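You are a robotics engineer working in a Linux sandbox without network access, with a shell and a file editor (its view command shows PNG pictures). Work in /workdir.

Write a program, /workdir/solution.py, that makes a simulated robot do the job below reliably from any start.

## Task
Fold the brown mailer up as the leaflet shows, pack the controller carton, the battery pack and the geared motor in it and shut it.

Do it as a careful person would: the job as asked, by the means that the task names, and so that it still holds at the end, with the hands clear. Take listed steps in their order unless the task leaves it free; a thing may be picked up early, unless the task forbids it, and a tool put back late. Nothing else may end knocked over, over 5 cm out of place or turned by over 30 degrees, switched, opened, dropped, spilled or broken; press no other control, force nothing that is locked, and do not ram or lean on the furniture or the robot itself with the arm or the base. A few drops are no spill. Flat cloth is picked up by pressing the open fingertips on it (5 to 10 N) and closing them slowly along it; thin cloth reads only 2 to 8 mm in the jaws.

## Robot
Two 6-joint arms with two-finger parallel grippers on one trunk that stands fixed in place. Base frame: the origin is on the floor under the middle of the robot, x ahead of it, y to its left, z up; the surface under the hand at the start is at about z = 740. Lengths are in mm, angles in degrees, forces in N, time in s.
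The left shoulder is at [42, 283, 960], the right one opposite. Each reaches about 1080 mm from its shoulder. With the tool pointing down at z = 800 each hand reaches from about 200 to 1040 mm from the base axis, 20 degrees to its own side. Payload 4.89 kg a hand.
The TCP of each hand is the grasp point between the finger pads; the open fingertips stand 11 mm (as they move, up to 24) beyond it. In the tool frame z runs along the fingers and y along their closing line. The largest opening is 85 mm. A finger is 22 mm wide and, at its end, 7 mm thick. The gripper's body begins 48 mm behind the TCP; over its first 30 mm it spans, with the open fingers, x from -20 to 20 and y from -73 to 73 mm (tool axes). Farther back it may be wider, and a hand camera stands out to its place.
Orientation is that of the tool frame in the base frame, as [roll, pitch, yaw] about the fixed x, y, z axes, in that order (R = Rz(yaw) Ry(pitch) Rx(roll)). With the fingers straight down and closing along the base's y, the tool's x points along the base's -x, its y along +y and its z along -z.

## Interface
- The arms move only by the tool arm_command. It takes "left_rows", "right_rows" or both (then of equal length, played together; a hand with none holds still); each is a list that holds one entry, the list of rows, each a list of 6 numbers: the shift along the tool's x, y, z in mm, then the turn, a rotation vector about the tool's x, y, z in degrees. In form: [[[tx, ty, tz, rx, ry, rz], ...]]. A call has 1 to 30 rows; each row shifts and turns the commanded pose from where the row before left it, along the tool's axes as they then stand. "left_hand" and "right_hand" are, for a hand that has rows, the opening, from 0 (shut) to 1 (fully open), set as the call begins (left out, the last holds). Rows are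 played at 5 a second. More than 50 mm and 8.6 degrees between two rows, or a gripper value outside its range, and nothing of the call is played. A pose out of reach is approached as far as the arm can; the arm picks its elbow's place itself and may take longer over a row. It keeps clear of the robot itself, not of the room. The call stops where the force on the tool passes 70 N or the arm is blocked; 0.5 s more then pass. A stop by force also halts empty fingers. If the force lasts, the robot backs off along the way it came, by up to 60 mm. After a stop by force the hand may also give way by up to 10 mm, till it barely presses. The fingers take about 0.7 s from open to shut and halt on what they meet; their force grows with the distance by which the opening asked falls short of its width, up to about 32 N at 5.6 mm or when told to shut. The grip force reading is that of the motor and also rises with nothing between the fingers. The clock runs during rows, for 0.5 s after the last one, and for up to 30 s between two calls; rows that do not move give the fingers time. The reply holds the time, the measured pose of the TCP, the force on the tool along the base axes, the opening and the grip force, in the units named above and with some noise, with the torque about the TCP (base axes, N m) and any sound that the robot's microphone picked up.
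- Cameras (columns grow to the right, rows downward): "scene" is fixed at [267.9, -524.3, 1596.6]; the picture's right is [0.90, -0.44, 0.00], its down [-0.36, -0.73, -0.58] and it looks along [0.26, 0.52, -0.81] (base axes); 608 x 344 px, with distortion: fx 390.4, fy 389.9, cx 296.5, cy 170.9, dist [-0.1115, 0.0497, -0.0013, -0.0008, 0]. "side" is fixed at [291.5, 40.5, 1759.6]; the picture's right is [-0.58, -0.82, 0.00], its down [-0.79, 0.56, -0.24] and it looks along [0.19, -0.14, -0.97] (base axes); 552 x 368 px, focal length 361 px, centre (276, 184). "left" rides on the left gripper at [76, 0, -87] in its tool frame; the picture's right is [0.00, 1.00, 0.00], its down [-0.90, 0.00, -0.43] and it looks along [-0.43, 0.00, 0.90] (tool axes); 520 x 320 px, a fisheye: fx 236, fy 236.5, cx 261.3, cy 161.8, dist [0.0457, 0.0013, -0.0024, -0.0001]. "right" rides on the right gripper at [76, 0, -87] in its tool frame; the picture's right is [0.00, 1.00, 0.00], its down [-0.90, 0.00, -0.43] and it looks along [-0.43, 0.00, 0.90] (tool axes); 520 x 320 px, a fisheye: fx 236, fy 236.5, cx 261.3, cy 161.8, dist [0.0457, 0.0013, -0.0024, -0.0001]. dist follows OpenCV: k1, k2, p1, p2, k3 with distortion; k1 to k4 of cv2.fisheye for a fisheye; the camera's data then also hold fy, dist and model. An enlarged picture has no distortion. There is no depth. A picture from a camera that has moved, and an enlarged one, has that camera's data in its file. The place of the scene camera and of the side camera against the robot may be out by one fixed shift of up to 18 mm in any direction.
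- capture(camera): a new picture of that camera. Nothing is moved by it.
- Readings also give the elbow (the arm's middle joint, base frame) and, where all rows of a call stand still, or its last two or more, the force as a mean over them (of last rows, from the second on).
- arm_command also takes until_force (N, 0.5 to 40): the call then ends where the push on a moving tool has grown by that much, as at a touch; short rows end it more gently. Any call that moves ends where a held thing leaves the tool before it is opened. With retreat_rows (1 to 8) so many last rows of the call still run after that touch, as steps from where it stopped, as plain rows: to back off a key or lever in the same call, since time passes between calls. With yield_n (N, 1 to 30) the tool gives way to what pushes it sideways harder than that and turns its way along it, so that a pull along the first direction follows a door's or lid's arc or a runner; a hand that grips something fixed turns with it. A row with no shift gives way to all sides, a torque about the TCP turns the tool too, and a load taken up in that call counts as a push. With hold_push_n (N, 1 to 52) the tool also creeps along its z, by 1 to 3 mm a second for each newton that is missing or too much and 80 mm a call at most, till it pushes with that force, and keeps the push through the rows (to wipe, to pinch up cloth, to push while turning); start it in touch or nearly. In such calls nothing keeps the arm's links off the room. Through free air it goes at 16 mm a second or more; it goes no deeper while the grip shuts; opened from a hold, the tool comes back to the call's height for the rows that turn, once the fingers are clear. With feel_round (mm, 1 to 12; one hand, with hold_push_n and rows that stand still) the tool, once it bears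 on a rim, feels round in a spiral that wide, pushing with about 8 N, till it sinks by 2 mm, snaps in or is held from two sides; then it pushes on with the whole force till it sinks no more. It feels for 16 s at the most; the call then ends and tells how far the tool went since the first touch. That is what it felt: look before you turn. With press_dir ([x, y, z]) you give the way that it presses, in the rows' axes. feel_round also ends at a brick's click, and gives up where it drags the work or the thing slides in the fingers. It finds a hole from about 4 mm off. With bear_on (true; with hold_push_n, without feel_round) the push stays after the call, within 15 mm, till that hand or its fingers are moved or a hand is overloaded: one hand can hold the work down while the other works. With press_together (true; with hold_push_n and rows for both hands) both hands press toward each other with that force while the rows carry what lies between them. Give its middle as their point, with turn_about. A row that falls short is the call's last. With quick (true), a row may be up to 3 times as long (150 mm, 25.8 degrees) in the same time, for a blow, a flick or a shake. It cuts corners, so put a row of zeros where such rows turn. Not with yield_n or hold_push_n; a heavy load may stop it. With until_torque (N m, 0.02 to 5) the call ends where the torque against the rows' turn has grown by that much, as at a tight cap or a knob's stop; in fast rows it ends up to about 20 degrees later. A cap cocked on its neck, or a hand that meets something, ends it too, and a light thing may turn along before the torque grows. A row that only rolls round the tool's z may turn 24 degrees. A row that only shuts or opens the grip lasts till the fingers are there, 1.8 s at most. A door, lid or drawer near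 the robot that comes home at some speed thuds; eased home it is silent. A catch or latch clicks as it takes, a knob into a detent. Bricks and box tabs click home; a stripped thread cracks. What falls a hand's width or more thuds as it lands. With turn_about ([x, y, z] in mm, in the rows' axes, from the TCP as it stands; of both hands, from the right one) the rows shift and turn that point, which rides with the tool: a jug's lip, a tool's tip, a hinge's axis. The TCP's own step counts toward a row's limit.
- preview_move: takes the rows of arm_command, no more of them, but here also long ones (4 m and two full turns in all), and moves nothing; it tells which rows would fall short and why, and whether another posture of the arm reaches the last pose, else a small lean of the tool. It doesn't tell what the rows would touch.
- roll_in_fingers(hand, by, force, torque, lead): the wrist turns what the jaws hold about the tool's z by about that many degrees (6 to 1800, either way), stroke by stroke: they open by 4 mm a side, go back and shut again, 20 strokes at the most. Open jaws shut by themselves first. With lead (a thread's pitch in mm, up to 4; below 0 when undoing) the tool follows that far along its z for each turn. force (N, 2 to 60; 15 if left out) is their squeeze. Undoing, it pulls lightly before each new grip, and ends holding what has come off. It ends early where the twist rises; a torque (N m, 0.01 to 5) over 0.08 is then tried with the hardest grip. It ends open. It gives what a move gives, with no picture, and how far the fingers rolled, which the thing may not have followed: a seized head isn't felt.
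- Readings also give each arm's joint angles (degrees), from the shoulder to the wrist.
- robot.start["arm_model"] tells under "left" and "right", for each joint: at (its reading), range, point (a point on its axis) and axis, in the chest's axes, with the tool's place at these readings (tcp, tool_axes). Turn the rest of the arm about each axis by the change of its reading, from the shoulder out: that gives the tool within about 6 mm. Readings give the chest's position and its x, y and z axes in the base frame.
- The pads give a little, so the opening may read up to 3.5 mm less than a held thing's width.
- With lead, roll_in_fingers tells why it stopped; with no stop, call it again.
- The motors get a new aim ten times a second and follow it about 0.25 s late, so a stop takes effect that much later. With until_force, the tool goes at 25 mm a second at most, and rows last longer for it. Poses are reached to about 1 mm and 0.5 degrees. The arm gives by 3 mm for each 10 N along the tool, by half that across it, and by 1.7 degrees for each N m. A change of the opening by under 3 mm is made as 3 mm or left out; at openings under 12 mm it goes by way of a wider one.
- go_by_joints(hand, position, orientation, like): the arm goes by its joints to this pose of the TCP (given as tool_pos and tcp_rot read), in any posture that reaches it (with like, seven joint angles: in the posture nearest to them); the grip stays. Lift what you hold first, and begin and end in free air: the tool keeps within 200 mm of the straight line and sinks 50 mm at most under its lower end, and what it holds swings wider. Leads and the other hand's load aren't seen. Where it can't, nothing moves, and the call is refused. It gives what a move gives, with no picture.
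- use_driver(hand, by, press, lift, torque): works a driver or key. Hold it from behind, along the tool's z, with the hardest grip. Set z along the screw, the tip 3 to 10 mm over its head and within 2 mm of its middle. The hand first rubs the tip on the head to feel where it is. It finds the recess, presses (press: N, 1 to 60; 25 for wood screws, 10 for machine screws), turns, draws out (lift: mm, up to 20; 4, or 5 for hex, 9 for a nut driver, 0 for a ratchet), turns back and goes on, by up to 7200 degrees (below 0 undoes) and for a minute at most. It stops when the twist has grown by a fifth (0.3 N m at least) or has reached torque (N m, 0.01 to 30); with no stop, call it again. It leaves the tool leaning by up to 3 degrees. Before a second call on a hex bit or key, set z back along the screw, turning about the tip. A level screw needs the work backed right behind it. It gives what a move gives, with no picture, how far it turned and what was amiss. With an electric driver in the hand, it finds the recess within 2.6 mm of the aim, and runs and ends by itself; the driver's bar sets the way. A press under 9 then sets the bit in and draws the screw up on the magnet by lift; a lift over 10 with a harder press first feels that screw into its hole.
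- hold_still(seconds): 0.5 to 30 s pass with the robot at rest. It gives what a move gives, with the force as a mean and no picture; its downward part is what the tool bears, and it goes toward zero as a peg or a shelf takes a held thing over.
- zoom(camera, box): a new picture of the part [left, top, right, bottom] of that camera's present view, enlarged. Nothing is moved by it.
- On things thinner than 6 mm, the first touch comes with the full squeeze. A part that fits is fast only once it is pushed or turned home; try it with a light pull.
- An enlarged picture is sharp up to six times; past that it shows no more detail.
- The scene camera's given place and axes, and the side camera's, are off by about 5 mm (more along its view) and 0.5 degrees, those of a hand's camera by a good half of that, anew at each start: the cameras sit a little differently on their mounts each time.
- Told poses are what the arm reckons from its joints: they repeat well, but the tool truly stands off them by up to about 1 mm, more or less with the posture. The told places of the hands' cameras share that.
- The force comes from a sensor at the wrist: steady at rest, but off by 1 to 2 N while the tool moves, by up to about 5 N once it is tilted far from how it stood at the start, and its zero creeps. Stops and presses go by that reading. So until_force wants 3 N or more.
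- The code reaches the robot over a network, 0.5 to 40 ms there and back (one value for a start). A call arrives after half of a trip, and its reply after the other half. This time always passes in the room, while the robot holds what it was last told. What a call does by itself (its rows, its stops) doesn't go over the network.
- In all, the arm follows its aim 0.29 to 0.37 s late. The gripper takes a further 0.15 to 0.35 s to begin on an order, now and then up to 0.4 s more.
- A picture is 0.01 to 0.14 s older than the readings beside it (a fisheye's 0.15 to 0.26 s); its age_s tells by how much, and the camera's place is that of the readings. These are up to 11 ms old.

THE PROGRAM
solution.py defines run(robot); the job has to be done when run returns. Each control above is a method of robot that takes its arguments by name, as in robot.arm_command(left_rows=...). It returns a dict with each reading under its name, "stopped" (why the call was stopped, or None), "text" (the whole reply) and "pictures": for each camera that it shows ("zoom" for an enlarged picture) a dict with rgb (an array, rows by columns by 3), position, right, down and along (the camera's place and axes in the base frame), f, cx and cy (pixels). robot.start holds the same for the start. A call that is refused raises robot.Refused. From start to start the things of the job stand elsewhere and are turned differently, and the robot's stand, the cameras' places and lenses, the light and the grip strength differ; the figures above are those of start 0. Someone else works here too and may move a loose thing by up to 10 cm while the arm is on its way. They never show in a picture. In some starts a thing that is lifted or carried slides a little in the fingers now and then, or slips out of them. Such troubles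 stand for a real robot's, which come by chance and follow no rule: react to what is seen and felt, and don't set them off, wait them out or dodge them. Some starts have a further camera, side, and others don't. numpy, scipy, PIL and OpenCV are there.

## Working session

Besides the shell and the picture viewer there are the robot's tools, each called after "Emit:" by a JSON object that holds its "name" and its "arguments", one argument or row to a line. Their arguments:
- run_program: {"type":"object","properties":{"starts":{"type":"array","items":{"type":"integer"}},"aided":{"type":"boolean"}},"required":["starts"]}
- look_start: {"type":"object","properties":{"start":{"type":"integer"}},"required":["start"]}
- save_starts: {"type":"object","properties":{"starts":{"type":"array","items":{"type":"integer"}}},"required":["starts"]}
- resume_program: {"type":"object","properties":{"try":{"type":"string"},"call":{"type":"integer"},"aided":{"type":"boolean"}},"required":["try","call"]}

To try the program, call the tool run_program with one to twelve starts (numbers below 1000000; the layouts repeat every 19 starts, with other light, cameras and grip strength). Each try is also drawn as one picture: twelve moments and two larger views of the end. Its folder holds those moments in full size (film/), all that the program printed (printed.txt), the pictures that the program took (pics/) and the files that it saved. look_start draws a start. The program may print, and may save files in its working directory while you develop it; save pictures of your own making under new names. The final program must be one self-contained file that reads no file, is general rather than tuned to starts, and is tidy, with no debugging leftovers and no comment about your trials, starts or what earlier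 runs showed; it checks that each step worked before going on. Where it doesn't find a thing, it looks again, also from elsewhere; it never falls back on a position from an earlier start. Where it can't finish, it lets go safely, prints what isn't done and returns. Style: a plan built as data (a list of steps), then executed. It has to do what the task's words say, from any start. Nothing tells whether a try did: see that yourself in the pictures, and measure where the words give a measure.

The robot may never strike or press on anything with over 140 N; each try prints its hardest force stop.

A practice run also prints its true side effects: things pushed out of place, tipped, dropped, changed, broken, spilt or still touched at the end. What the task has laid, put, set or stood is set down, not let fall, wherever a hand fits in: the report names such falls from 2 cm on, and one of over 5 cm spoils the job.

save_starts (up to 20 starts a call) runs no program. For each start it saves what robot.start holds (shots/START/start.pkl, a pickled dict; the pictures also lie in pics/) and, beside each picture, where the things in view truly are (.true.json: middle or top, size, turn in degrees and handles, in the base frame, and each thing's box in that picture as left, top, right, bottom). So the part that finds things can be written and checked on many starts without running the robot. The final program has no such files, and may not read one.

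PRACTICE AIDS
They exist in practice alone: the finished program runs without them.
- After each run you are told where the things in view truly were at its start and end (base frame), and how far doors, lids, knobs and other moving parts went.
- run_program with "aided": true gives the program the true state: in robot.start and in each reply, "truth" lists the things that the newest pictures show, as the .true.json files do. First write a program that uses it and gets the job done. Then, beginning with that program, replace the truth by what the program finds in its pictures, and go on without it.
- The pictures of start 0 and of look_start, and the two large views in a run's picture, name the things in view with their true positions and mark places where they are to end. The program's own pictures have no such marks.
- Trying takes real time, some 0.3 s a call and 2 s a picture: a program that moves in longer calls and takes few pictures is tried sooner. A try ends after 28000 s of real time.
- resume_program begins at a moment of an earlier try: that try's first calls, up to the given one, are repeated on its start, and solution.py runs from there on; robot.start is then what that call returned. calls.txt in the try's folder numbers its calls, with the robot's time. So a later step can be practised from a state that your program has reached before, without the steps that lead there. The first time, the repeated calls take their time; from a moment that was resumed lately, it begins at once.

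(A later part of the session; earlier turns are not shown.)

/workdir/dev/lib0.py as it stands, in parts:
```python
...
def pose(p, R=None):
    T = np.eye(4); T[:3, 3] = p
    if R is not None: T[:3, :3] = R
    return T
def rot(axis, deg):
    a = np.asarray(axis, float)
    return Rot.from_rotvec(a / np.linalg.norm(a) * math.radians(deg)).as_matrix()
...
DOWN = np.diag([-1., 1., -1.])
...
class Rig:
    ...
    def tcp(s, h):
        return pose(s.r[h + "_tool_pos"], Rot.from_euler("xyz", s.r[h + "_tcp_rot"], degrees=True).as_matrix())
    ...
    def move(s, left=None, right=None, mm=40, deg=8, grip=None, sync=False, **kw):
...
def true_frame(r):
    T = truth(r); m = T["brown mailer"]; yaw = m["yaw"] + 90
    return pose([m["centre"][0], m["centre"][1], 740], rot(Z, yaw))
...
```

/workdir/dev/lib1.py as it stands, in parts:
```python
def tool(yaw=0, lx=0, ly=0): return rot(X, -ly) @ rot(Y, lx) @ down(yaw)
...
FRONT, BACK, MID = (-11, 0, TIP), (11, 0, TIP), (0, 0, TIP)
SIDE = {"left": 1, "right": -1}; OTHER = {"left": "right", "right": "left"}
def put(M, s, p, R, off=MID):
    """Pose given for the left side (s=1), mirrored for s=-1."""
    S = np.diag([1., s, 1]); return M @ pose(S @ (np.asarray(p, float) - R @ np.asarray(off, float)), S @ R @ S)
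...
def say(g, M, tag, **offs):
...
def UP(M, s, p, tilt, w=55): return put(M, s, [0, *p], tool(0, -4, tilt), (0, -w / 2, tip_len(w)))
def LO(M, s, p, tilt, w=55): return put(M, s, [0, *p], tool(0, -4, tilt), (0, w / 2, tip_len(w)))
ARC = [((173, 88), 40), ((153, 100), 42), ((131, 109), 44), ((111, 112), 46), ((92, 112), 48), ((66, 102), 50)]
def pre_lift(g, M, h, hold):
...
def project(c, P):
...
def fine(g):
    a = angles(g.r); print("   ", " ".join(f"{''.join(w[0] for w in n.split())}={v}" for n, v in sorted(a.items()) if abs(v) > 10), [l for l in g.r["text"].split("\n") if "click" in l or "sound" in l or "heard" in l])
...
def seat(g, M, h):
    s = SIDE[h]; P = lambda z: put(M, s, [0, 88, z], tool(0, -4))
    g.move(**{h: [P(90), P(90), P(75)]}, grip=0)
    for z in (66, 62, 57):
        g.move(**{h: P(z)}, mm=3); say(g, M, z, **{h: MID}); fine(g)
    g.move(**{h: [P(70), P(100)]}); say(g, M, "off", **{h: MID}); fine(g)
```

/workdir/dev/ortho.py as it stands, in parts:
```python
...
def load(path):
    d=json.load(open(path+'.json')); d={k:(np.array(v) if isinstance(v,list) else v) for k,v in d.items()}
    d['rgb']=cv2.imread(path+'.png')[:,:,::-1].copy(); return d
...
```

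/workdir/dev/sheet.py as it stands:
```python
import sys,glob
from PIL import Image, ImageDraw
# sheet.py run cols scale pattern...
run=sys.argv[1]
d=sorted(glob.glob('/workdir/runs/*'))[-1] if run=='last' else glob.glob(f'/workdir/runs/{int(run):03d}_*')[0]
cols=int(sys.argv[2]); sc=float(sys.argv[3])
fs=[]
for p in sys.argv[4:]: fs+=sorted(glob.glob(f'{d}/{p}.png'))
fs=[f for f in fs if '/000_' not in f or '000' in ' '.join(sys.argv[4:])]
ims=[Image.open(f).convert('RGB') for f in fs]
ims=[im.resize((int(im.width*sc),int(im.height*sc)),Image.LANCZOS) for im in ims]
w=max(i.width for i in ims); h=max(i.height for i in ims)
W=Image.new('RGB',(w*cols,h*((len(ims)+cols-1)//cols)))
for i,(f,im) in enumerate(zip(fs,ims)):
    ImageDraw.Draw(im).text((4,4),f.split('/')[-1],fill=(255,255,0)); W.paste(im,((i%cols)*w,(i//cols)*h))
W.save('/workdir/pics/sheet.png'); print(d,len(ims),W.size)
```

Emit:
{"name": "resume_program", "arguments": {
  "try": "runs/047_start2",
  "call": 144,
  "aided": true
}}

```text
start 2: the program ran to its end; ended at 280 s after 16 calls; force stops 0; side effects: kit mailer right front ear is still touched; kit mailer right back ear is still touched; picture: runs/049_start2/film.png
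truly, at the start (base frame, mm): brown mailer middle [572.0, -88.0, 741.0], turned -75.0 degrees; controller carton middle [687.0, -424.0, 749.0], turned -174.0 degrees; brown mailer inside top [576.0, -87.0, 743.0], turned -75.0 degrees; battery pack middle [575.0, 381.0, 749.0], turned 36.0 degrees; geared motor middle [817.0, 127.0, 749.0], turned 99.0 degrees; brown mailer right wall top middle [615.0, -244.0, 741.0], turned to 0.0 degrees (shut 90.0, open 0.0); brown mailer right inner wall middle [624.0, -278.0, 741.0], turned to 0.0 degrees (shut 90.0, open 0.0); brown mailer right outer wall middle [605.0, -210.0, 741.0], turned to -0.0 degrees (shut 90.0, open 0.0); brown mailer right front ear middle [516.0, -224.0, 741.0], turned to -0.0 degrees (shut 90.0, open 0.0); brown mailer right back ear middle [690.0, -176.0, 741.0], turned to 0.0 degrees (shut 90.0, open 0.0); brown mailer front wall middle [484.0, -113.0, 741.0], turned to 0.0 degrees (shut 90.0, open 0.0); brown mailer right lid wing middle [775.0, -142.0, 741.0], turned to 0.0 degrees (shut 90.0, open 0.0); brown mailer back wall middle [660.0, -64.0, 741.0], turned to -0.0 degrees (shut 90.0, open 0.0); brown mailer left inner wall middle [519.0, 102.0, 741.0], turned to 0.0 degrees (shut 90.0, open 0.0); brown mailer left back ear middle [628.0, 48.0, 741.0], turned to 0.0 degrees (shut 90.0, open 0.0); brown mailer left wall top middle [529.0, 68.0, 741.0], turned to 0.0 degrees (shut 90.0, open 0.0)
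truly, at the end (base frame, mm): brown mailer middle [552.0, -94.0, 742.0], turned -75.0 degrees; controller carton middle [687.0, -424.0, 749.0], turned -174.0 degrees; brown mailer inside top [556.0, -93.0, 743.0], turned -75.0 degrees; battery pack middle [575.0, 381.0, 749.0], turned 36.0 degrees; geared motor middle [817.0, 127.0, 749.0], turned 99.0 degrees; brown mailer right front ear middle [542.0, -190.0, 774.0], turned to 90.5 degrees (shut 90.0, open 0.0); brown mailer right back ear middle [608.0, -172.0, 774.0], turned to 90.6 degrees (shut 90.0, open 0.0); brown mailer right outer wall middle [584.0, -216.0, 744.0], turned to 5.1 degrees (shut 90.0, open 0.0); brown mailer left wall top middle [529.0, -7.0, 806.0], turned to 91.5 degrees (shut 90.0, open 0.0); brown mailer right wall top middle [593.0, -250.0, 748.0], turned to 1.0 degrees (shut 90.0, open 0.0); brown mailer left inner wall middle [530.0, -11.0, 774.0], turned to 87.8 degrees (shut 90.0, open 0.0); brown mailer left outer wall middle [528.0, -4.0, 774.0], turned to 89.5 degrees (shut 90.0, open 0.0); brown mailer left lid wing middle [614.0, 32.0, 857.0], turned to -0.4 degrees (shut 90.0, open 0.0); brown mailer left front ear middle [496.0, -16.0, 774.0], turned to 89.5 degrees (shut 90.0, open 0.0); brown mailer left back ear middle [563.0, 2.0, 774.0], turned to 89.5 degrees (shut 90.0, open 0.0); brown mailer front wall middle [493.0, -110.0, 774.0], turned to 86.6 degrees (shut 90.0, open 0.0)
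truly, parts that move: brown mailer right wall top turns from 90 (shut) to 0 (open) degrees: 0 at the start, 0 to 1 on the way, 1 at the end; brown mailer right inner wall turns from 90 (shut) to 0 (open) degrees: 0 at the start, 0 to 0 on the way, 0 at the end; brown mailer right outer wall turns from 90 (shut) to 0 (open) degrees: -0 at the start, -0 to 5.1 on the way, 5.1 at the end; brown mailer right front ear turns from 90 (shut) to 0 (open) degrees: -0 at the start, -0 to 90.9 on the way, 90.5 at the end; brown mailer right back ear turns from 90 (shut) to 0 (open) degrees: 0 at the start, 0 to 91 on the way, 90.6 at the end; brown mailer front wall turns from 90 (shut) to 0 (open) degrees: 0 at the start, 0 to 86.6 on the way, 86.6 at the end; brown mailer right lid wing turns from 90 (shut) to 0 (open) degrees: 0 at the start, 0 to 0 on the way, 0 at the end; brown mailer back wall turns from 90 (shut) to 0 (open) degrees: -0 at the start, -0 to -0 on the way, -0 at the end
27 rbe=91 rfe=91 row=5 @0,-0,1,-0 t0
    bw=87.1 fw=86.6 lbe=89.8 lfe=89.8 liw=110.2 low=90.2 lwt=69.9 l=-26.9 rbe=90.6 rfe=90.6 []
268 30 l(-1,90,39) e[-1  0  9] F[-3  4 18] w9 | bw=87 fw=87 lbe=90 lfe=90 liw=110 low=90 lwt=70 l=-27 rbe=91 rfe=91 row=5 @0,-0,2,-0 t0
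    bw=87.1 fw=86.6 lbe=89.8 lfe=89.8 liw=110.2 low=90.2 lwt=69.9 l=-26.9 rbe=90.7 rfe=90.7 []
269 26 l(-1,90,39) e[-1  0 13] F[-5  6 28] w9 | bw=87 fw=87 lbe=90 lfe=90 liw=110 low=90 lwt=70 l=-27 rbe=91 rfe=91 row=5 @0,-0,2,-0 t0
    bw=87.1 fw=86.6 lbe=89.9 lfe=89.9 liw=110.2 low=90.3 lwt=69.9 l=-26.9 rbe=90.8 rfe=90.7 []
269 22 l(-1,90,39) e[-1  0 17] F[-7  9 36] w9 | bw=87 fw=87 lbe=90 lfe=90 liw=110 low=90 lwt=70 l=-27 rbe=91 rfe=91 row=5 @0,-0,2,-0 t0
    bw=87.1 fw=86.6 lbe=89.9 lfe=89.9 liw=110.1 low=90.3 lwt=70.0 l=-26.9 rbe=90.8 rfe=90.8 []
270 18 l(-1,89,38) e[-1  0 20] F[-8 10 43] w10 | bw=87 fw=87 lbe=90 lfe=90 liw=100 low=90 lwt=80 l=-27 rbe=91 rfe=91 row=5 @-0,-1,2,-0 t0 heard: click, click
    bw=86.9 fw=86.6 lbe=90.0 lfe=90.0 liw=100.4 low=90.4 lwt=79.9 l=-26.7 rbe=90.9 rfe=90.9 ['heard: click, click']
271 relax l(-1,89,38) e[-1  0 11] F[-4  5 23] w10 | bw=87 fw=87 lbe=90 lfe=90 liw=100 low=90 lwt=80 l=-27 rbe=91 rfe=91 row=5 @-0,-1,2,-0 t0
    bw=87.1 fw=86.6 lbe=89.9 lfe=89.9 liw=100.3 low=90.3 lwt=80.0 l=-26.9 rbe=91.0 rfe=90.9 []
   resync left
273 open l(-1,90,38) e[0 0 0] F[ 0 -1  0] w30 | bw=87 fw=87 lbe=90 lfe=90 liw=99 low=90 lwt=80 l=-27 rbe=91 rfe=91 row=5 @0,-0,2,-0 t0
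    bw=87.1 fw=86.6 lbe=89.5 lfe=89.5 liw=99.0 low=89.6 lwt=80.2 l=-26.9 rbe=90.9 rfe=90.8 []
   resync left
277 66 l(-0,88,68) e[0 0 2] F[-1  1  5] w0 | bw=87 fw=87 lbe=90 lfe=90 liw=99 low=90 lwt=80 l=-27 rbe=91 rfe=90 row=5 @0,-0,2,-0 t0
    bw=87.1 fw=86.6 lbe=89.5 lfe=89.5 liw=99.0 low=89.7 lwt=80.2 l=-26.9 rbe=90.6 rfe=90.5 []
278 62 l(0,87,68) e[ 0 -1  6] F[-2  2 14] w0 | bw=87 fw=87 lbe=90 lfe=90 liw=98 low=90 lwt=82 l=-27 rbe=91 rfe=90 row=5 @0,-0,1,-0 t0
    bw=87.1 fw=86.6 lbe=90.0 lfe=90.0 liw=97.7 low=90.4 lwt=81.6 l=-26.9 rbe=90.6 rfe=90.5 []
279 57 l(0,87,67) e[ 0 -1 10] F[-4  1 22] w0 | bw=87 fw=87 lbe=90 lfe=90 liw=88 low=90 lwt=92 l=-27 rbe=91 rfe=91 row=5 @0,-0,2,-0 t0
    bw=87.1 fw=86.6 lbe=90.0 lfe=90.0 liw=87.9 low=90.4 lwt=92.5 l=-26.9 rbe=90.6 rfe=90.6 []
280 off l(0,89,100) e[0 1 0] F[0 0 1] w0 | bw=87 fw=87 lbe=90 lfe=90 liw=88 low=90 lwt=92 l=-27 rbe=91 rfe=90 row=5 @0,-0,2,-0 t0
    bw=87.1 fw=86.6 lbe=89.5 lfe=89.5 liw=87.8 low=89.5 lwt=91.5 l=-26.9 rbe=90.6 rfe=90.5 []
```

```bash
cd /workdir/dev; tail -3 ../runs/049_start2/calls.txt; cat >> lib1.py <<'E'
def heard(g): return "click" in g.r["text"]
def wrap(g, M, h):
    s = SIDE[h]; L = lambda *a: LO(M, s, *a)
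    g.move(**{h: [L((95.4, 50), t) for t in (46, 40, 33, 26, 19, 12, 6, 0)]}); say(g, M, "over", **{h: MID}); fine(g)
    for w, z in ((44, 38), (30, 32)):
        g.move(**{h: [L((95.2, z), 0, w)] * 2}, grip=w); say(g, M, w, **{h: MID})
    P = lambda z: L((94.6, z), 0, 9.5)
    for k in range(5):
        g.move(**{h: [P(31)] * 6}, grip=0); say(g, M, "pinch", **{h: MID}); fine(g)
        if g.r[h + "_gripper_width"] < 11: break
    z0 = g.tcp(h)[2, 3]
    for z in (16, 12, 9, 6, 3):
        g.move(**{h: P(z)}, mm=5); say(g, M, z, **{h: MID}); fine(g)
        if heard(g) or g.tcp(h)[2, 3] < z0 - 4: break
    z = 31 + g.tcp(h)[2, 3] - z0
    g.move(**{h: P(z)}, mm=8)
    g.move(**{h: [P(z)] * 3 + [P(92)]}, grip=30); say(g, M, "open", **{h: MID}); fine(g)
def WALL(M, s, z): return put(M, s, [0, 90, z], tool(0, -4))
def hold_wall(g, M, h):
    s = SIDE[h]
    g.move(**{h: [WALL(M, s, 100)] * 2 + [WALL(M, s, 70), WALL(M, s, 32)]}, grip=36)
    g.move(**{h: [WALL(M, s, 32)] * 4}, grip=0); say(g, M, "hold", **{h: MID})
    return WALL(M, s, 32)
E
cat > e30.py <<'E'
def main(g):
    M = true_frame(g.r)
    g.move(right=[g.cmd["right"]] * 3 + [pose([0, 0, 90]) @ g.cmd["right"]], grip=30); fine(g)
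    g.move(right=put(M, -1, [0, 200, 150], tool(0, -4, 20)))
    M = true_frame(g.r)
    hold = hold_wall(g, M, "left"); fine(g)
    pre_lift(g, M, "right", hold); fine(g)
    g.move(right=UP(M, -1, *ARC[5]))
    wrap(g, M, "right"); seat(g, M, "right")
    g.move(left=WALL(M, 1, 32), mm=5); g.move(left=[WALL(M, 1, 32)] * 3 + [WALL(M, 1, 110)], grip=36); say(g, M, "free"); fine(g)
E
cat lib0.py lib1.py e30.py > ../solution.py
```

```text
158 277.8 s arm_command
159 278.8 s arm_command
160 279.8 s arm_command
```

Emit:
{"name": "resume_program", "arguments": {
  "try": "runs/049_start2",
  "call": 160,
  "aided": true
}}

```text
start 2: the program ran to its end; ended at 321 s after 28 calls; force stops 0; side effects: none; picture: runs/050_start2/film.png
truly, at the start (base frame, mm): brown mailer middle [572.0, -88.0, 741.0], turned -75.0 degrees; controller carton middle [687.0, -424.0, 749.0], turned -174.0 degrees; brown mailer inside top [576.0, -87.0, 743.0], turned -75.0 degrees; battery pack middle [575.0, 381.0, 749.0], turned 36.0 degrees; geared motor middle [817.0, 127.0, 749.0], turned 99.0 degrees; brown mailer right wall top middle [615.0, -244.0, 741.0], turned to 0.0 degrees (shut 90.0, open 0.0); brown mailer right inner wall middle [624.0, -278.0, 741.0], turned to 0.0 degrees (shut 90.0, open 0.0); brown mailer right outer wall middle [605.0, -210.0, 741.0], turned to -0.0 degrees (shut 90.0, open 0.0); brown mailer right front ear middle [516.0, -224.0, 741.0], turned to -0.0 degrees (shut 90.0, open 0.0); brown mailer right back ear middle [690.0, -176.0, 741.0], turned to 0.0 degrees (shut 90.0, open 0.0); brown mailer front wall middle [484.0, -113.0, 741.0], turned to 0.0 degrees (shut 90.0, open 0.0); brown mailer right lid wing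 middle [775.0, -142.0, 741.0], turned to 0.0 degrees (shut 90.0, open 0.0); brown mailer back wall middle [660.0, -64.0, 741.0], turned to -0.0 degrees (shut 90.0, open 0.0); brown mailer left inner wall middle [519.0, 102.0, 741.0], turned to 0.0 degrees (shut 90.0, open 0.0); brown mailer left back ear middle [628.0, 48.0, 741.0], turned to 0.0 degrees (shut 90.0, open 0.0); brown mailer left wall top middle [529.0, 68.0, 741.0], turned to 0.0 degrees (shut 90.0, open 0.0)
truly, at the end (base frame, mm): brown mailer middle [553.0, -95.0, 741.0], turned -75.0 degrees; controller carton middle [687.0, -424.0, 749.0], turned -174.0 degrees; brown mailer inside top [557.0, -94.0, 743.0], turned -75.0 degrees; battery pack middle [575.0, 381.0, 749.0], turned 36.0 degrees; geared motor middle [817.0, 127.0, 749.0], turned 99.0 degrees; brown mailer right wall top middle [577.0, -182.0, 806.0], turned to 93.7 degrees (shut 90.0, open 0.0); brown mailer left wall top middle [530.0, -8.0, 806.0], turned to 90.5 degrees (shut 90.0, open 0.0); brown mailer right inner wall middle [576.0, -178.0, 774.0], turned to 85.6 degrees (shut 90.0, open 0.0); brown mailer right outer wall middle [578.0, -185.0, 774.0], turned to 89.6 degrees (shut 90.0, open 0.0); brown mailer right lid wing middle [665.0, -175.0, 858.0], turned to 0.1 degrees (shut 90.0, open 0.0); brown mailer left lid wing middle [610.0, 30.0, 858.0], turned to -0.4 degrees (shut 90.0, open 0.0); brown mailer right front ear middle [545.0, -191.0, 773.0], turned to 89.5 degrees (shut 90.0, open 0.0); brown mailer right back ear middle [609.0, -173.0, 773.0], turned to 89.5 degrees (shut 90.0, open 0.0); brown mailer left inner wall middle [531.0, -12.0, 774.0], turned to 88.9 degrees (shut 90.0, open 0.0); brown mailer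 left outer wall middle [529.0, -5.0, 774.0], turned to 89.6 degrees (shut 90.0, open 0.0); brown mailer left front ear middle [498.0, -17.0, 773.0], turned to 89.5 degrees (shut 90.0, open 0.0)
truly, parts that move: brown mailer right wall top turns from 90 (shut) to 0 (open) degrees: 0 at the start, 0 to 99.6 on the way, 93.7 at the end; brown mailer right inner wall turns from 90 (shut) to 0 (open) degrees: 0 at the start, 0 to 109 on the way, 85.6 at the end; brown mailer right outer wall turns from 90 (shut) to 0 (open) degrees: -0 at the start, -0 to 90.4 on the way, 89.6 at the end; brown mailer right front ear turns from 90 (shut) to 0 (open) degrees: -0 at the start, -0 to 90.9 on the way, 89.5 at the end; brown mailer right back ear turns from 90 (shut) to 0 (open) degrees: 0 at the start, 0 to 91 on the way, 89.5 at the end; brown mailer front wall turns from 90 (shut) to 0 (open) degrees: 0 at the start, 0 to 87.6 on the way, 87.6 at the end; brown mailer right lid wing turns from 90 (shut) to 0 (open) degrees: 0 at the start, 0 to 0.1 on the way, 0.1 at the end; brown mailer back wall turns from 90 (shut) to 0 (open) degrees: -0 at the start, -0 to 87.4 on the way, 87.4 at the end

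    bw=87.6 fw=87.6 lbe=89.5 lfe=89.5 liw=88.7 low=89.6 lwt=91.7 rbe=89.5 rfe=89.5 riw=84.3 row=89.5 rwt=82.5 []
306 pinch r(0,-90,33) e[0 0 1] F[0 0 7] w15 | bw=88 fw=88 lbe=90 lfe=90 liw=89 low=90 lwt=92 rbe=90 rfe=90 riw=97 row=90 rwt=74 @0,-2,1,-0 t0
    bw=87.6 fw=87.6 lbe=89.5 lfe=89.5 liw=88.7 low=89.6 lwt=91.7 rbe=89.8 rfe=89.8 riw=96.8 row=90.2 rwt=73.9 []
309 pinch r(0,-91,33) e[ 0 -1  1] F[ 0 -2  7] w9 | bw=87 fw=87 lbe=90 lfe=90 liw=89 low=90 lwt=92 rbe=90 rfe=90 riw=109 row=90 rwt=71 @1,-1,1,-0 t0
    bw=87.1 fw=87.1 lbe=89.6 lfe=89.6 liw=88.9 low=90.0 lwt=91.6 rbe=89.9 rfe=89.9 riw=109.0 row=90.3 rwt=71.0 []
310 16 r(0,-91,31) e[ 1 -1 14] F[-8 -3 37] w10 | bw=87 fw=87 lbe=90 lfe=90 liw=89 low=90 lwt=92 rbe=90 rfe=90 riw=100 row=90 rwt=81 @1,-1,1,-0 t0 heard: click, click
    bw=87.1 fw=87.4 lbe=89.6 lfe=89.6 liw=88.8 low=89.9 lwt=91.6 rbe=90.0 rfe=90.0 riw=99.8 row=90.4 rwt=80.6 ['heard: click, click']
313 open r(-0,-89,91) e[ 0  1 -1] F[ 1  0 -1] w30 | bw=88 fw=89 lbe=90 lfe=90 liw=89 low=90 lwt=92 l=-26 rbe=90 rfe=90 riw=98 row=90 rwt=81 @0,-3,2,-0 t0
    bw=88.2 fw=88.7 lbe=89.5 lfe=89.5 liw=88.8 low=89.6 lwt=91.7 l=-26.1 rbe=89.5 rfe=89.5 riw=98.0 row=89.6 rwt=81.3 []
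316 66 r(-0,-87,68) e[0 1 2] F[-1  1  8] w0 | bw=89 fw=89 lbe=90 lfe=90 liw=89 low=90 lwt=92 l=-27 rbe=90 rfe=90 riw=98 row=90 rwt=81 @0,-3,1,-0 t0
    bw=88.7 fw=88.7 lbe=89.5 lfe=89.5 liw=88.8 low=89.6 lwt=91.6 l=-26.6 rbe=89.5 rfe=89.5 riw=98.0 row=89.6 rwt=81.3 []
317 62 r(-0,-87,67) e[0 1 5] F[-3  1 15] w0 | bw=89 fw=89 lbe=90 lfe=90 liw=89 low=90 lwt=92 l=-27 rbe=90 rfe=90 riw=92 row=90 rwt=87 @0,-3,1,-0 t0
    bw=88.7 fw=88.7 lbe=89.5 lfe=89.5 liw=88.8 low=89.6 lwt=91.6 l=-26.6 rbe=89.5 rfe=89.5 riw=92.1 row=89.6 rwt=87.3 []
318 57 r(0,-87,65) e[0 1 8] F[-2  1 23] w0 | bw=89 fw=89 lbe=90 lfe=90 liw=89 low=90 lwt=92 l=-27 rbe=90 rfe=90 riw=86 row=90 rwt=95 @0,-3,2,-0 t0
    bw=88.7 fw=88.7 lbe=89.5 lfe=89.5 liw=88.8 low=89.6 lwt=91.6 l=-26.6 rbe=89.5 rfe=89.5 riw=85.5 row=89.6 rwt=94.8 []
319 off r(-0,-87,99) e[ 0  1 -1] F[1 0 0] w0 | bw=89 fw=89 lbe=90 lfe=90 liw=89 low=90 lwt=92 l=-27 rbe=90 rfe=90 riw=86 row=90 rwt=94 @0,-2,2,-0 t0
    bw=88.7 fw=88.7 lbe=89.5 lfe=89.5 liw=88.8 low=89.6 lwt=91.6 l=-26.6 rbe=89.5 rfe=89.5 riw=85.6 row=89.6 rwt=93.8 []
321 free | bw=89 fw=89 lfe=90 liw=89 low=90 lwt=90 l=-26 rbe=90 rfe=90 riw=86 row=90 rwt=94 @1,-1,1,-0 t0
    bw=88.7 fw=88.7 lfe=89.5 liw=88.9 low=89.6 lwt=90.5 l=-26.3 rbe=89.5 rfe=89.5 riw=85.6 row=89.6 rwt=93.7 []
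```

```bash
cd /workdir/dev; cat ../runs/050_start2/printed.txt | cut -c1-190 | head -22; ls ../runs/050_start2/film; tail -2 ../runs/050_start2/calls.txt
```

```text
    bw=87.1 fw=87.1 lbe=89.5 lfe=89.5 liw=87.8 low=89.6 lwt=91.5 l=-26.8 rbe=84.2 rfe=87.4 []
287 hold l(-0,89,32) e[ 0 -1  0] F[-1 -1  1] w10 | bw=87 fw=87 lbe=90 lfe=90 liw=89 low=90 lwt=92 l=-27 @1,-1,2,-0 t0
    bw=87.2 fw=87.4 lbe=89.5 lfe=89.5 liw=88.9 low=89.6 lwt=91.6 l=-26.8 []
290 rolled l(-1,101,31) e[-1  0  0] F[0 0 1] w10 | bw=87 fw=88 lbe=90 lfe=90 liw=89 low=90 lwt=91 l=-27 @0,5,33,-0 t20
294 down r(-0,-192,67) e[0 0 0] F[ 2 -2  0] w55 l(-1,90,32) e[-1  0  9] F[-3  5 21] w10 | bw=87 fw=88 lbe=90 lfe=90 liw=89 low=90 lwt=92 l=-27 riw=7 row=46 rwt=8 @1,-1,3,-0 t1
296 up r(0,-108,89) e[ 0 -1  0] F[ 1 -3  0] w55 | bw=88 fw=88 lbe=90 lfe=90 liw=89 low=90 lwt=92 l=-27 rbe=89 rfe=89 riw=6 row=88 rwt=7 @1,-1,2,-0 t0
    bw=87.5 fw=87.8 lbe=89.6 lfe=89.6 liw=88.9 low=90.1 lwt=91.6 l=-26.8 rbe=89.3 rfe=89.3 row=88.0 []
298 over r(1,-68,47) e[0 0 1] F[-1 -1  1] w55 | bw=88 fw=88 lbe=90 lfe=90 liw=89 low=90 lwt=92 rbe=90 rfe=90 riw=10 row=90 rwt=98 @1,-1,2,-0 t0
    bw=87.6 fw=87.6 lbe=89.6 lfe=89.6 liw=88.9 low=89.9 lwt=91.6 rbe=90.0 rfe=90.0 row=90.4 rwt=98.2 []
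300 44 r(0,-74,38) e[ 0 -1  2] F[ 0 -2  5] w44 | bw=88 fw=88 lbe=90 lfe=90 liw=89 low=90 lwt=92 rbe=90 rfe=90 riw=26 row=90 rwt=100 @1,-1,1,-0 t0
   stopped: stopped in row 2 (right hand): the held thing left the tool; the commanded pose is now the measured one
301 30 r(0,-81,34) e[0 0 0] F[0 0 1] w30 | bw=88 fw=88 lbe=90 lfe=90 liw=89 low=90 lwt=92 rbe=90 rfe=90 riw=46 row=90 rwt=99 @1,-1,2,-0 t0
   stopped: stopped in row 3 (right hand): the held thing left the tool; the commanded pose is now the measured one
302 pinch r(0,-88,33) e[0 0 0] F[ 0 -2  3] w18 | bw=88 fw=88 lbe=90 lfe=90 liw=89 low=90 lwt=92 rbe=89 rfe=89 riw=78 row=89 rwt=87 @0,-2,2,-0 t0
    bw=87.6 fw=87.6 lbe=89.5 lfe=89.5 liw=88.7 low=89.8 lwt=91.7 rbe=89.4 rfe=89.4 riw=78.4 row=89.0 rwt=87.1 []
304 pinch r(0,-89,33) e[0 1 1] F[1 0 6] w18 | bw=88 fw=88 lbe=90 lfe=90 liw=89 low=90 lwt=92 rbe=90 rfe=90 riw=84 row=90 rwt=82 @0,-2,1,-0 t0
    bw=87.6 fw=87.6 lbe=89.5 lfe=89.5 liw=88.7 low=89.6 lwt=91.7 rbe=89.5 rfe=89.5 riw=84.3 row=89.5 rwt=82.5 []
306 pinch r(0,-90,33) e[0 0 1] F[0 0 7] w15 | bw=88 fw=88 lbe=90 lfe=90 liw=89 low=90 lwt=92 rbe=90 rfe=90 riw=97 row=90 rwt=74 @0,-2,1,-0 t0
    bw=87.6 fw=87.6 lbe=89.5 lfe=89.5 liw=88.7 low=89.6 lwt=91.7 rbe=89.8 rfe=89.8 riw=96.8 row=90.2 rwt=73.9 []
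309 pinch r(0,-91,33) e[ 0 -1  1] F[ 0 -2  7] w9 | bw=87 fw=87 lbe=90 lfe=90 liw=89 low=90 lwt=92 rbe=90 rfe=90 riw=109 row=90 rwt=71 @1,-1,1,-0 t0
    bw=87.1 fw=87.1 lbe=89.6 lfe=89.6 liw=88.9 low=90.0 lwt=91.6 rbe=89.9 rfe=89.9 riw=109.0 row=90.3 rwt=71.0 []
310 16 r(0,-91,31) e[ 1 -1 14] F[-8 -3 37] w10 | bw=87 fw=87 lbe=90 lfe=90 liw=89 low=90 lwt=92 rbe=90 rfe=90 riw=100 row=90 rwt=81 @1,-1,1,-0 t0 heard: click, click
00_260s.png
01_260s.png
02_274s.png
03_274s.png
04_274s.png
05_290s.png
06_290s.png
07_306s.png
08_306s.png
09_306s.png
10_321s.png
11_321s.png
187 319.4 s arm_command
188 321.4 s arm_command
```

View /workdir/runs/050_start2/film.png

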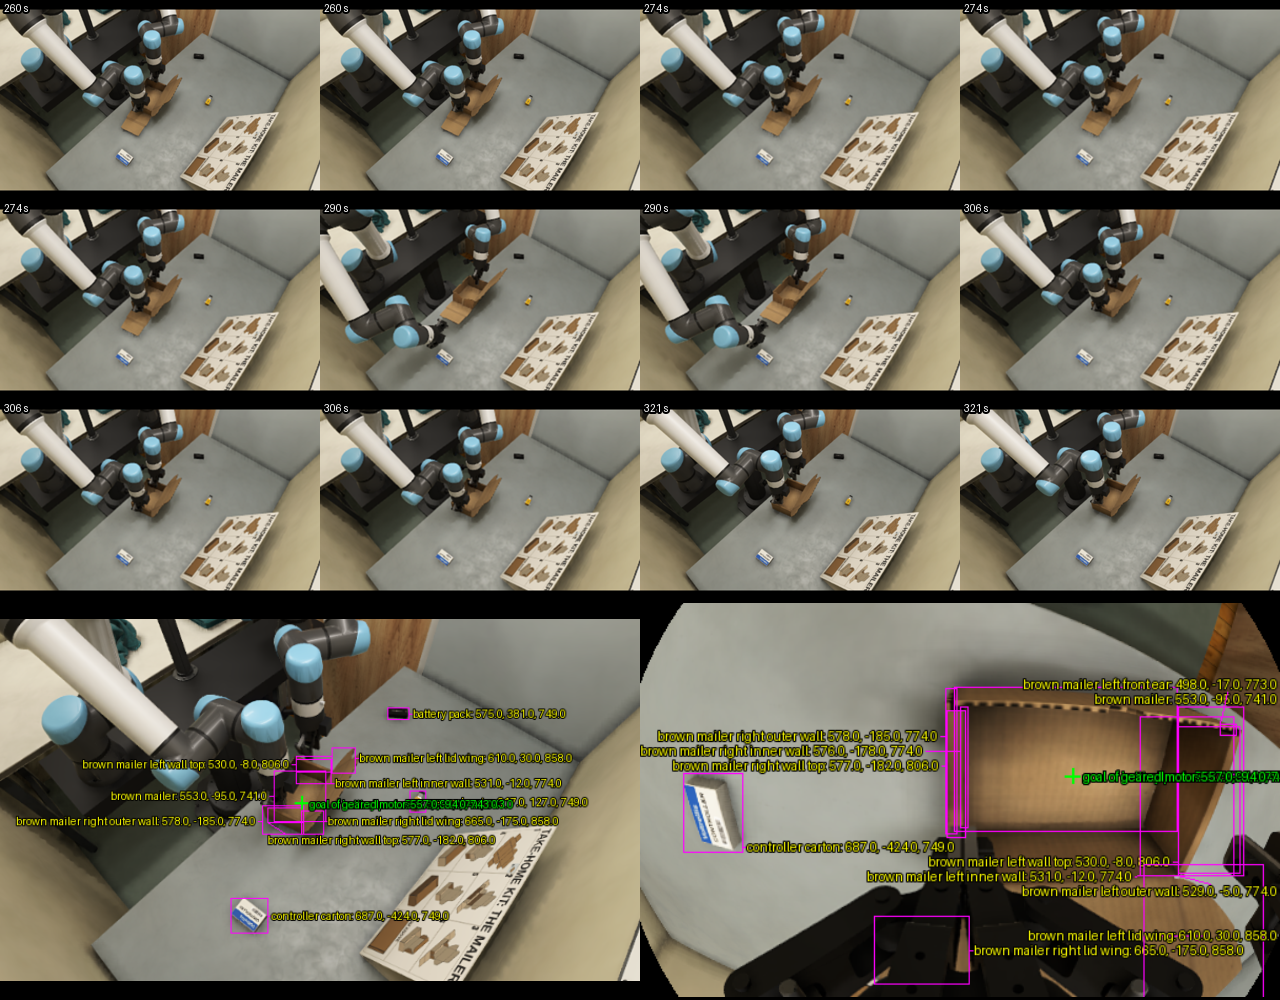

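```bash
cd /workdir/dev; python - <<'E'
import json
for t in json.load(open('/workdir/shots/2/pics/000_scene.true.json'))["things"]:
    if "brown mailer " not in t["name"] or "inside" in t["name"]: print(t)
E
cat > e31.py <<'E'
def main(g):
    M = true_frame(g.r)
    g.move(left=put(M, 1, [-20, 150, 220], tool(0)), right=put(M, -1, [-20, 150, 220], tool(0)), grip=85)
    LOOK = rot(Y, 25.5) @ DOWN
    def over(h, p, d=200):
        T = pose([0, 0, 0], LOOK); c = (T @ np.r_[76, 0, -87, 1])[:3]
        g.move(**{h: pose(np.array(p) + [0, 0, d] - c, LOOK)})
        c = g.robot.capture(camera=h)["pictures"][h]; u, v = project(c, p)
        g.robot.zoom(camera=h, box=[int(u - 80), int(v - 50), int(u + 80), int(v + 50)])
    over("left", [575, 381, 749]); over("left", [817, 127, 749]); over("right", [687, -424, 749])
    print([t for t in g.r["truth"] if "mailer" not in t["name"]])
E
cat lib0.py lib1.py e31.py > ../solution.py
```

```text
{'name': 'brown mailer', 'centre': [572.0, -88.0, 741.0], 'size': [186.0, 118.0, 3.0], 'yaw': -75.0, 'tilt': 0, 'foot_top_z': [740.0, 743.0], 'box': [258, 144, 320, 206]}
{'name': 'controller carton', 'centre': [687.0, -424.0, 749.0], 'size': [74.0, 50.0, 18.0], 'yaw': -174.0, 'tilt': 0, 'foot_top_z': [740.0, 758.0], 'box': [219, 265, 254, 298]}
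{'name': 'brown mailer inside', 'top': [576.0, -87.0, 743.0], 'size': [142.0, 91.0], 'yaw': -75.0}
{'name': 'battery pack', 'centre': [575.0, 381.0, 749.0], 'size': [68.0, 33.0, 18.0], 'yaw': 36.0, 'tilt': 0, 'foot_top_z': [740.0, 758.0], 'box': [368, 84, 388, 95]}
{'name': 'geared motor', 'centre': [817.0, 127.0, 749.0], 'size': [66.0, 36.0, 19.0], 'yaw': 99.0, 'tilt': 0, 'foot_top_z': [740.0, 759.0], 'box': [389, 163, 404, 183]}
```

Emit:
{"name": "resume_program", "arguments": {
  "try": "runs/050_start2",
  "call": 188,
  "aided": true
}}

```text
start 2: the program ran to its end; ended at 329 s after 5 calls; force stops 0; side effects: none; picture: runs/051_start2/film.png
truly, at the start (base frame, mm): brown mailer middle [572.0, -88.0, 741.0], turned -75.0 degrees; controller carton middle [687.0, -424.0, 749.0], turned -174.0 degrees; brown mailer inside top [576.0, -87.0, 743.0], turned -75.0 degrees; battery pack middle [575.0, 381.0, 749.0], turned 36.0 degrees; geared motor middle [817.0, 127.0, 749.0], turned 99.0 degrees; brown mailer right wall top middle [615.0, -244.0, 741.0], turned to 0.0 degrees (shut 90.0, open 0.0); brown mailer right inner wall middle [624.0, -278.0, 741.0], turned to 0.0 degrees (shut 90.0, open 0.0); brown mailer right outer wall middle [605.0, -210.0, 741.0], turned to -0.0 degrees (shut 90.0, open 0.0); brown mailer right front ear middle [516.0, -224.0, 741.0], turned to -0.0 degrees (shut 90.0, open 0.0); brown mailer right back ear middle [690.0, -176.0, 741.0], turned to 0.0 degrees (shut 90.0, open 0.0); brown mailer front wall middle [484.0, -113.0, 741.0], turned to 0.0 degrees (shut 90.0, open 0.0); brown mailer right lid wing middle [775.0, -142.0, 741.0], turned to 0.0 degrees (shut 90.0, open 0.0); brown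 mailer back wall middle [660.0, -64.0, 741.0], turned to -0.0 degrees (shut 90.0, open 0.0); brown mailer left inner wall middle [519.0, 102.0, 741.0], turned to 0.0 degrees (shut 90.0, open 0.0); brown mailer left back ear middle [628.0, 48.0, 741.0], turned to 0.0 degrees (shut 90.0, open 0.0); brown mailer left wall top middle [529.0, 68.0, 741.0], turned to 0.0 degrees (shut 90.0, open 0.0)
truly, at the end (base frame, mm): brown mailer middle [553.0, -95.0, 741.0], turned -75.0 degrees; controller carton middle [687.0, -424.0, 749.0], turned -174.0 degrees; brown mailer inside top [557.0, -94.0, 743.0], turned -75.0 degrees; battery pack middle [575.0, 381.0, 749.0], turned 36.0 degrees; geared motor middle [817.0, 127.0, 749.0], turned 99.0 degrees; brown mailer right lid wing middle [665.0, -175.0, 858.0], turned to 0.1 degrees (shut 90.0, open 0.0); brown mailer right wall top middle [577.0, -182.0, 806.0], turned to 93.7 degrees (shut 90.0, open 0.0); brown mailer tuck flap middle [676.0, -62.0, 934.0], turned to -0.2 degrees (shut 90.0, open 0.0); brown mailer right outer wall middle [578.0, -185.0, 774.0], turned to 89.6 degrees (shut 90.0, open 0.0); brown mailer right front ear middle [545.0, -191.0, 773.0], turned to 89.5 degrees (shut 90.0, open 0.0); brown mailer lid middle [638.0, -72.0, 857.0], turned to -26.5 degrees (shut 90.0, open 0.0); brown mailer right back ear middle [609.0, -173.0, 773.0], turned to 89.5 degrees (shut 90.0, open 0.0); brown mailer left lid wing middle [610.0, 30.0, 858.0], turned to -0.4 degrees (shut 90.0, open 0.0); brown mailer front wall middle [496.0, -111.0, 774.0], turned to 88.9 degrees (shut 90.0, open 0.0); brown mailer back wall middle [611.0, -80.0, 774.0], turned to 88.8 degrees (shut 90.0, open 0.0); brown mailer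 left wall top middle [530.0, -8.0, 806.0], turned to 90.5 degrees (shut 90.0, open 0.0)
truly, parts that move: brown mailer right wall top turns from 90 (shut) to 0 (open) degrees: 0 at the start, 0 to 99.6 on the way, 93.7 at the end; brown mailer right inner wall turns from 90 (shut) to 0 (open) degrees: 0 at the start, 0 to 109 on the way, 85.6 at the end; brown mailer right outer wall turns from 90 (shut) to 0 (open) degrees: -0 at the start, -0 to 90.4 on the way, 89.6 at the end; brown mailer right front ear turns from 90 (shut) to 0 (open) degrees: -0 at the start, -0 to 90.5 on the way, 89.5 at the end; brown mailer right back ear turns from 90 (shut) to 0 (open) degrees: 0 at the start, 0 to 90.6 on the way, 89.5 at the end; brown mailer front wall turns from 90 (shut) to 0 (open) degrees: 0 at the start, 0 to 88.9 on the way, 88.9 at the end; brown mailer right lid wing turns from 90 (shut) to 0 (open) degrees: 0 at the start, 0 to 0.1 on the way, 0.1 at the end; brown mailer back wall turns from 90 (shut) to 0 (open) degrees: -0 at the start, -0 to 88.8 on the way, 88.8 at the end
['left hand out of reach, approached as far as the arm can: row 9 (row 9: joint 3 at its end (1 is at the shoulder); short by 40.0 mm and 0.0 degrees)']
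329 halt l(314,175,74) e[-19  34  -2] F[0 0 1] w85 r(-20,-151,220) e[ 0 -1  0] F[0 1 0] w85 | bw=89 fw=89 l=-26 rbe=90 rfe=90 riw=86 row=90 rwt=94 @0,-0,1,-0 t0
```

```bash
cd /workdir/dev; python sheet.py last 2 1 'pics/*'
```

```text
/workdir/runs/051_start2 2 (1040, 520)
```

View /workdir/pics/sheet.png

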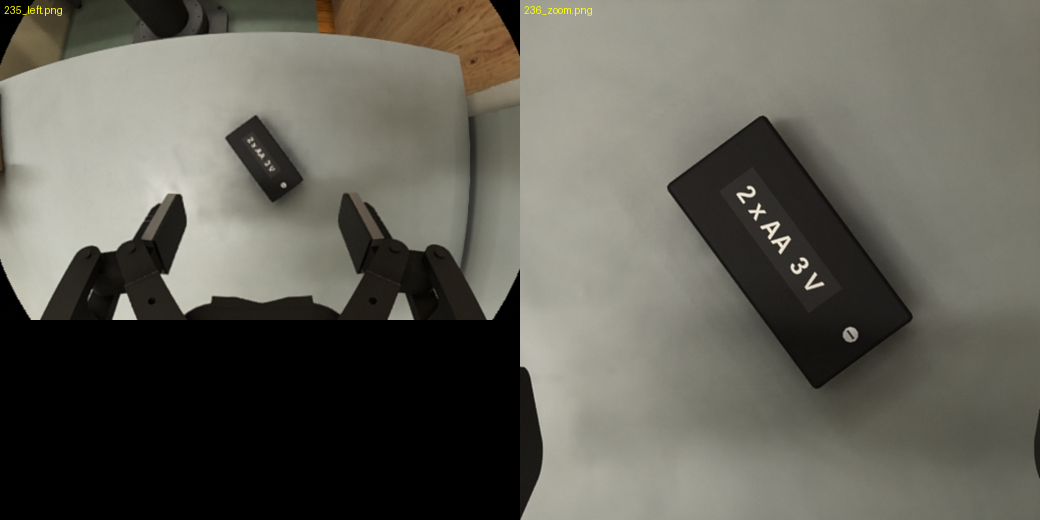

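```bash
cd /workdir/dev; python - <<'E'
import json,numpy as np
for k in range(19):
    T={t["name"]:t for t in json.load(open(f'/workdir/shots/{k}/pics/000_scene.true.json'))["things"]}
    import glob
    for f in glob.glob(f'/workdir/shots/{k}/pics/*.true.json'):
        for t in json.load(open(f))["things"]: T.setdefault(t["name"],t)
    m=T["brown mailer"]; a=np.radians(m["yaw"]+90); R=np.array([[np.cos(a),-np.sin(a)],[np.sin(a),np.cos(a)]])
    o=f"{k:2d} M {m['centre'][0]:.0f},{m['centre'][1]:.0f},{m['yaw']+90:.0f}"
    for n in ("controller carton","battery pack","geared motor"):
        if n in T:
            t=T[n]; q=R.T@(np.array(t["centre"][:2])-m["centre"][:2]); o+=f" | {n[0]} {t['centre'][0]:.0f},{t['centre'][1]:.0f},{t['yaw']:.0f} ({q[0]:.0f},{q[1]:.0f})"
    print(o, [n for n in T if "mailer" not in n and n not in ("controller carton","battery pack","geared motor")])
E
cat > e31.py <<'E'
def main(g):
    M = true_frame(g.r)
    g.move(left=put(M, 1, [-20, 150, 220], tool(0)), right=put(M, -1, [-20, 150, 220], tool(0)), grip=85)
    def over(h, p, d=110):
        g.move(**{h: pose(np.array(p) + [-20, 0, d], DOWN)})
        c = g.robot.capture(camera=h)["pictures"][h]; u, v = project(c, p)
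        g.robot.zoom(camera=h, box=[int(u - 60), int(v - 50), int(u + 60), int(v + 50)])
    over("left", [817, 127, 749]); over("right", [687, -424, 749])
E
cat lib0.py lib1.py e31.py > ../solution.py
```

```text
 0 M 381,-74,0 | c 560,-345,126 (179,-271) | b 342,295,-75 (-39,369) | g 551,264,178 (170,338) ['leaflet']
 1 M 333,34,20 | c 425,-404,143 (-63,-443) | b 593,305,-45 (337,166) | g 298,370,-154 (82,328) ['leaflet']
 2 M 572,-88,15 | c 687,-424,-174 (24,-354) | b 575,381,36 (124,452) | g 817,127,99 (292,144) []
 3 M 387,27,12 | c 409,-316,-175 (-50,-340) | b 375,324,152 (50,293) | g 430,424,-87 (125,379) ['leaflet']
 4 M 507,-258,43 | c 551,-496,153 (-130,-204) | b 558,174,162 (332,281) | g 470,61,29 (190,259) []
 5 M 405,19,-32 | c 357,-307,88 (132,-302) | b 468,294,-126 (-92,267) | g 611,153,-133 (104,223) []
 6 M 403,-55,16 | c 661,-280,69 (186,-287) | b 556,349,-87 (258,346) | g 498,256,-46 (177,273) ['leaflet']
 7 M 402,-89,-13 | c 449,-416,145 (119,-308) | b 577,175,39 (111,297) | g 388,215,41 (-82,293) ['leaflet']
 8 M 682,34,16 | c 602,-367,120 (-187,-363) | b 763,278,5 (145,212) | g 669,390,-176 (86,346) []
 9 M 445,-110,-25 | c 371,-379,160 (47,-275) | b 547,248,-10 (-59,368) | g 329,126,154 (-205,165) []
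10 M 399,136,-15 | c 377,-255,48 (80,-383) | b 646,402,61 (170,321) | g 354,442,58 (-123,284) ['leaflet']
11 M 424,11,-23 | c 644,-244,-69 (302,-149) | b 317,243,3 (-189,172) | g 670,229,-97 (141,297) ['leaflet']
12 M 373,-113,-24 | c 409,-372,76 (138,-222) | b 298,218,-87 (-203,272) | g 463,233,22 (-59,353) ['leaflet']
13 M 378,-56,21 | c 379,-414,74 (-127,-335) | b 477,333,-98 (232,328) | g 493,209,-83 (202,206) ['leaflet']
14 M 481,49,-36 | c 640,-241,-90 (299,-141) | b 524,345,177 (-139,265) | g 618,357,171 (-70,330) ['leaflet']
15 M 401,-99,2 | c 532,-337,23 (123,-242) | b 644,274,14 (256,364) | g 453,297,12 (66,394) ['leaflet']
16 M 326,4,11 | c 531,-316,46 (140,-353) | b 575,194,-70 (281,139) | g 594,318,18 (323,257) ['leaflet']
17 M 360,31,-18 | c 416,-311,142 (159,-308) | b 534,185,161 (118,200) | g 345,326,52 (-105,276) ['leaflet']
18 M 385,22,-6 | c 288,-405,-59 (-52,-435) | b 252,204,89 (-151,167) | g 421,338,-106 (3,318) ['leaflet']
```

Emit:
{"name": "resume_program", "arguments": {
  "try": "runs/050_start2",
  "call": 188,
  "aided": true
}}

```text
start 2: the program ran to its end; ended at 328 s after 7 calls; force stops 0; side effects: none; picture: runs/052_start2/film.png
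truly, at the start (base frame, mm): brown mailer middle [572.0, -88.0, 741.0], turned -75.0 degrees; controller carton middle [687.0, -424.0, 749.0], turned -174.0 degrees; brown mailer inside top [576.0, -87.0, 743.0], turned -75.0 degrees; battery pack middle [575.0, 381.0, 749.0], turned 36.0 degrees; geared motor middle [817.0, 127.0, 749.0], turned 99.0 degrees; brown mailer right wall top middle [615.0, -244.0, 741.0], turned to 0.0 degrees (shut 90.0, open 0.0); brown mailer right inner wall middle [624.0, -278.0, 741.0], turned to 0.0 degrees (shut 90.0, open 0.0); brown mailer right outer wall middle [605.0, -210.0, 741.0], turned to -0.0 degrees (shut 90.0, open 0.0); brown mailer right front ear middle [516.0, -224.0, 741.0], turned to -0.0 degrees (shut 90.0, open 0.0); brown mailer right back ear middle [690.0, -176.0, 741.0], turned to 0.0 degrees (shut 90.0, open 0.0); brown mailer front wall middle [484.0, -113.0, 741.0], turned to 0.0 degrees (shut 90.0, open 0.0); brown mailer right lid wing middle [775.0, -142.0, 741.0], turned to 0.0 degrees (shut 90.0, open 0.0); brown mailer back wall middle [660.0, -64.0, 741.0], turned to -0.0 degrees (shut 90.0, open 0.0); brown mailer left inner wall middle [519.0, 102.0, 741.0], turned to 0.0 degrees (shut 90.0, open 0.0); brown mailer left back ear middle [628.0, 48.0, 741.0], turned to 0.0 degrees (shut 90.0, open 0.0); brown mailer left wall top middle [529.0, 68.0, 741.0], turned to 0.0 degrees (shut 90.0, open 0.0)
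truly, at the end (base frame, mm): brown mailer middle [553.0, -95.0, 741.0], turned -75.0 degrees; controller carton middle [687.0, -424.0, 749.0], turned -174.0 degrees; brown mailer inside top [557.0, -94.0, 743.0], turned -75.0 degrees; battery pack middle [575.0, 381.0, 749.0], turned 36.0 degrees; geared motor middle [817.0, 127.0, 749.0], turned 99.0 degrees; brown mailer left lid wing middle [610.0, 30.0, 858.0], turned to -0.4 degrees (shut 90.0, open 0.0); brown mailer tuck flap middle [676.0, -62.0, 934.0], turned to -0.2 degrees (shut 90.0, open 0.0); brown mailer right lid wing middle [665.0, -175.0, 858.0], turned to 0.1 degrees (shut 90.0, open 0.0); brown mailer lid middle [638.0, -72.0, 857.0], turned to -26.5 degrees (shut 90.0, open 0.0); brown mailer right wall top middle [577.0, -182.0, 806.0], turned to 93.7 degrees (shut 90.0, open 0.0); brown mailer right outer wall middle [578.0, -185.0, 774.0], turned to 89.6 degrees (shut 90.0, open 0.0); brown mailer right inner wall middle [576.0, -178.0, 774.0], turned to 85.6 degrees (shut 90.0, open 0.0); brown mailer left back ear middle [562.0, 1.0, 773.0], turned to 89.5 degrees (shut 90.0, open 0.0); brown mailer back wall middle [611.0, -80.0, 774.0], turned to 88.8 degrees (shut 90.0, open 0.0); brown mailer left wall top middle [530.0, -8.0, 806.0], turned to 90.5 degrees (shut 90.0, open 0.0); brown mailer left outer wall middle [529.0, -5.0, 774.0], turned to 89.6 degrees (shut 90.0, open 0.0)
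truly, parts that move: brown mailer right wall top turns from 90 (shut) to 0 (open) degrees: 0 at the start, 0 to 93.7 on the way, 93.7 at the end; brown mailer right inner wall turns from 90 (shut) to 0 (open) degrees: 0 at the start, 0 to 85.6 on the way, 85.6 at the end; brown mailer right outer wall turns from 90 (shut) to 0 (open) degrees: -0 at the start, -0 to 89.6 on the way, 89.6 at the end; brown mailer right front ear turns from 90 (shut) to 0 (open) degrees: -0 at the start, -0 to 89.5 on the way, 89.5 at the end; brown mailer right back ear turns from 90 (shut) to 0 (open) degrees: 0 at the start, 0 to 89.5 on the way, 89.5 at the end; brown mailer front wall turns from 90 (shut) to 0 (open) degrees: 0 at the start, 0 to 88.9 on the way, 88.9 at the end; brown mailer right lid wing turns from 90 (shut) to 0 (open) degrees: 0 at the start, 0 to 0.1 on the way, 0.1 at the end; brown mailer back wall turns from 90 (shut) to 0 (open) degrees: -0 at the start, -0 to 88.8 on the way, 88.8 at the end
```

```bash
cd /workdir/dev; python sheet.py last 2 1 'pics/*'
```

```text
/workdir/runs/052_start2 4 (1040, 1040)
```

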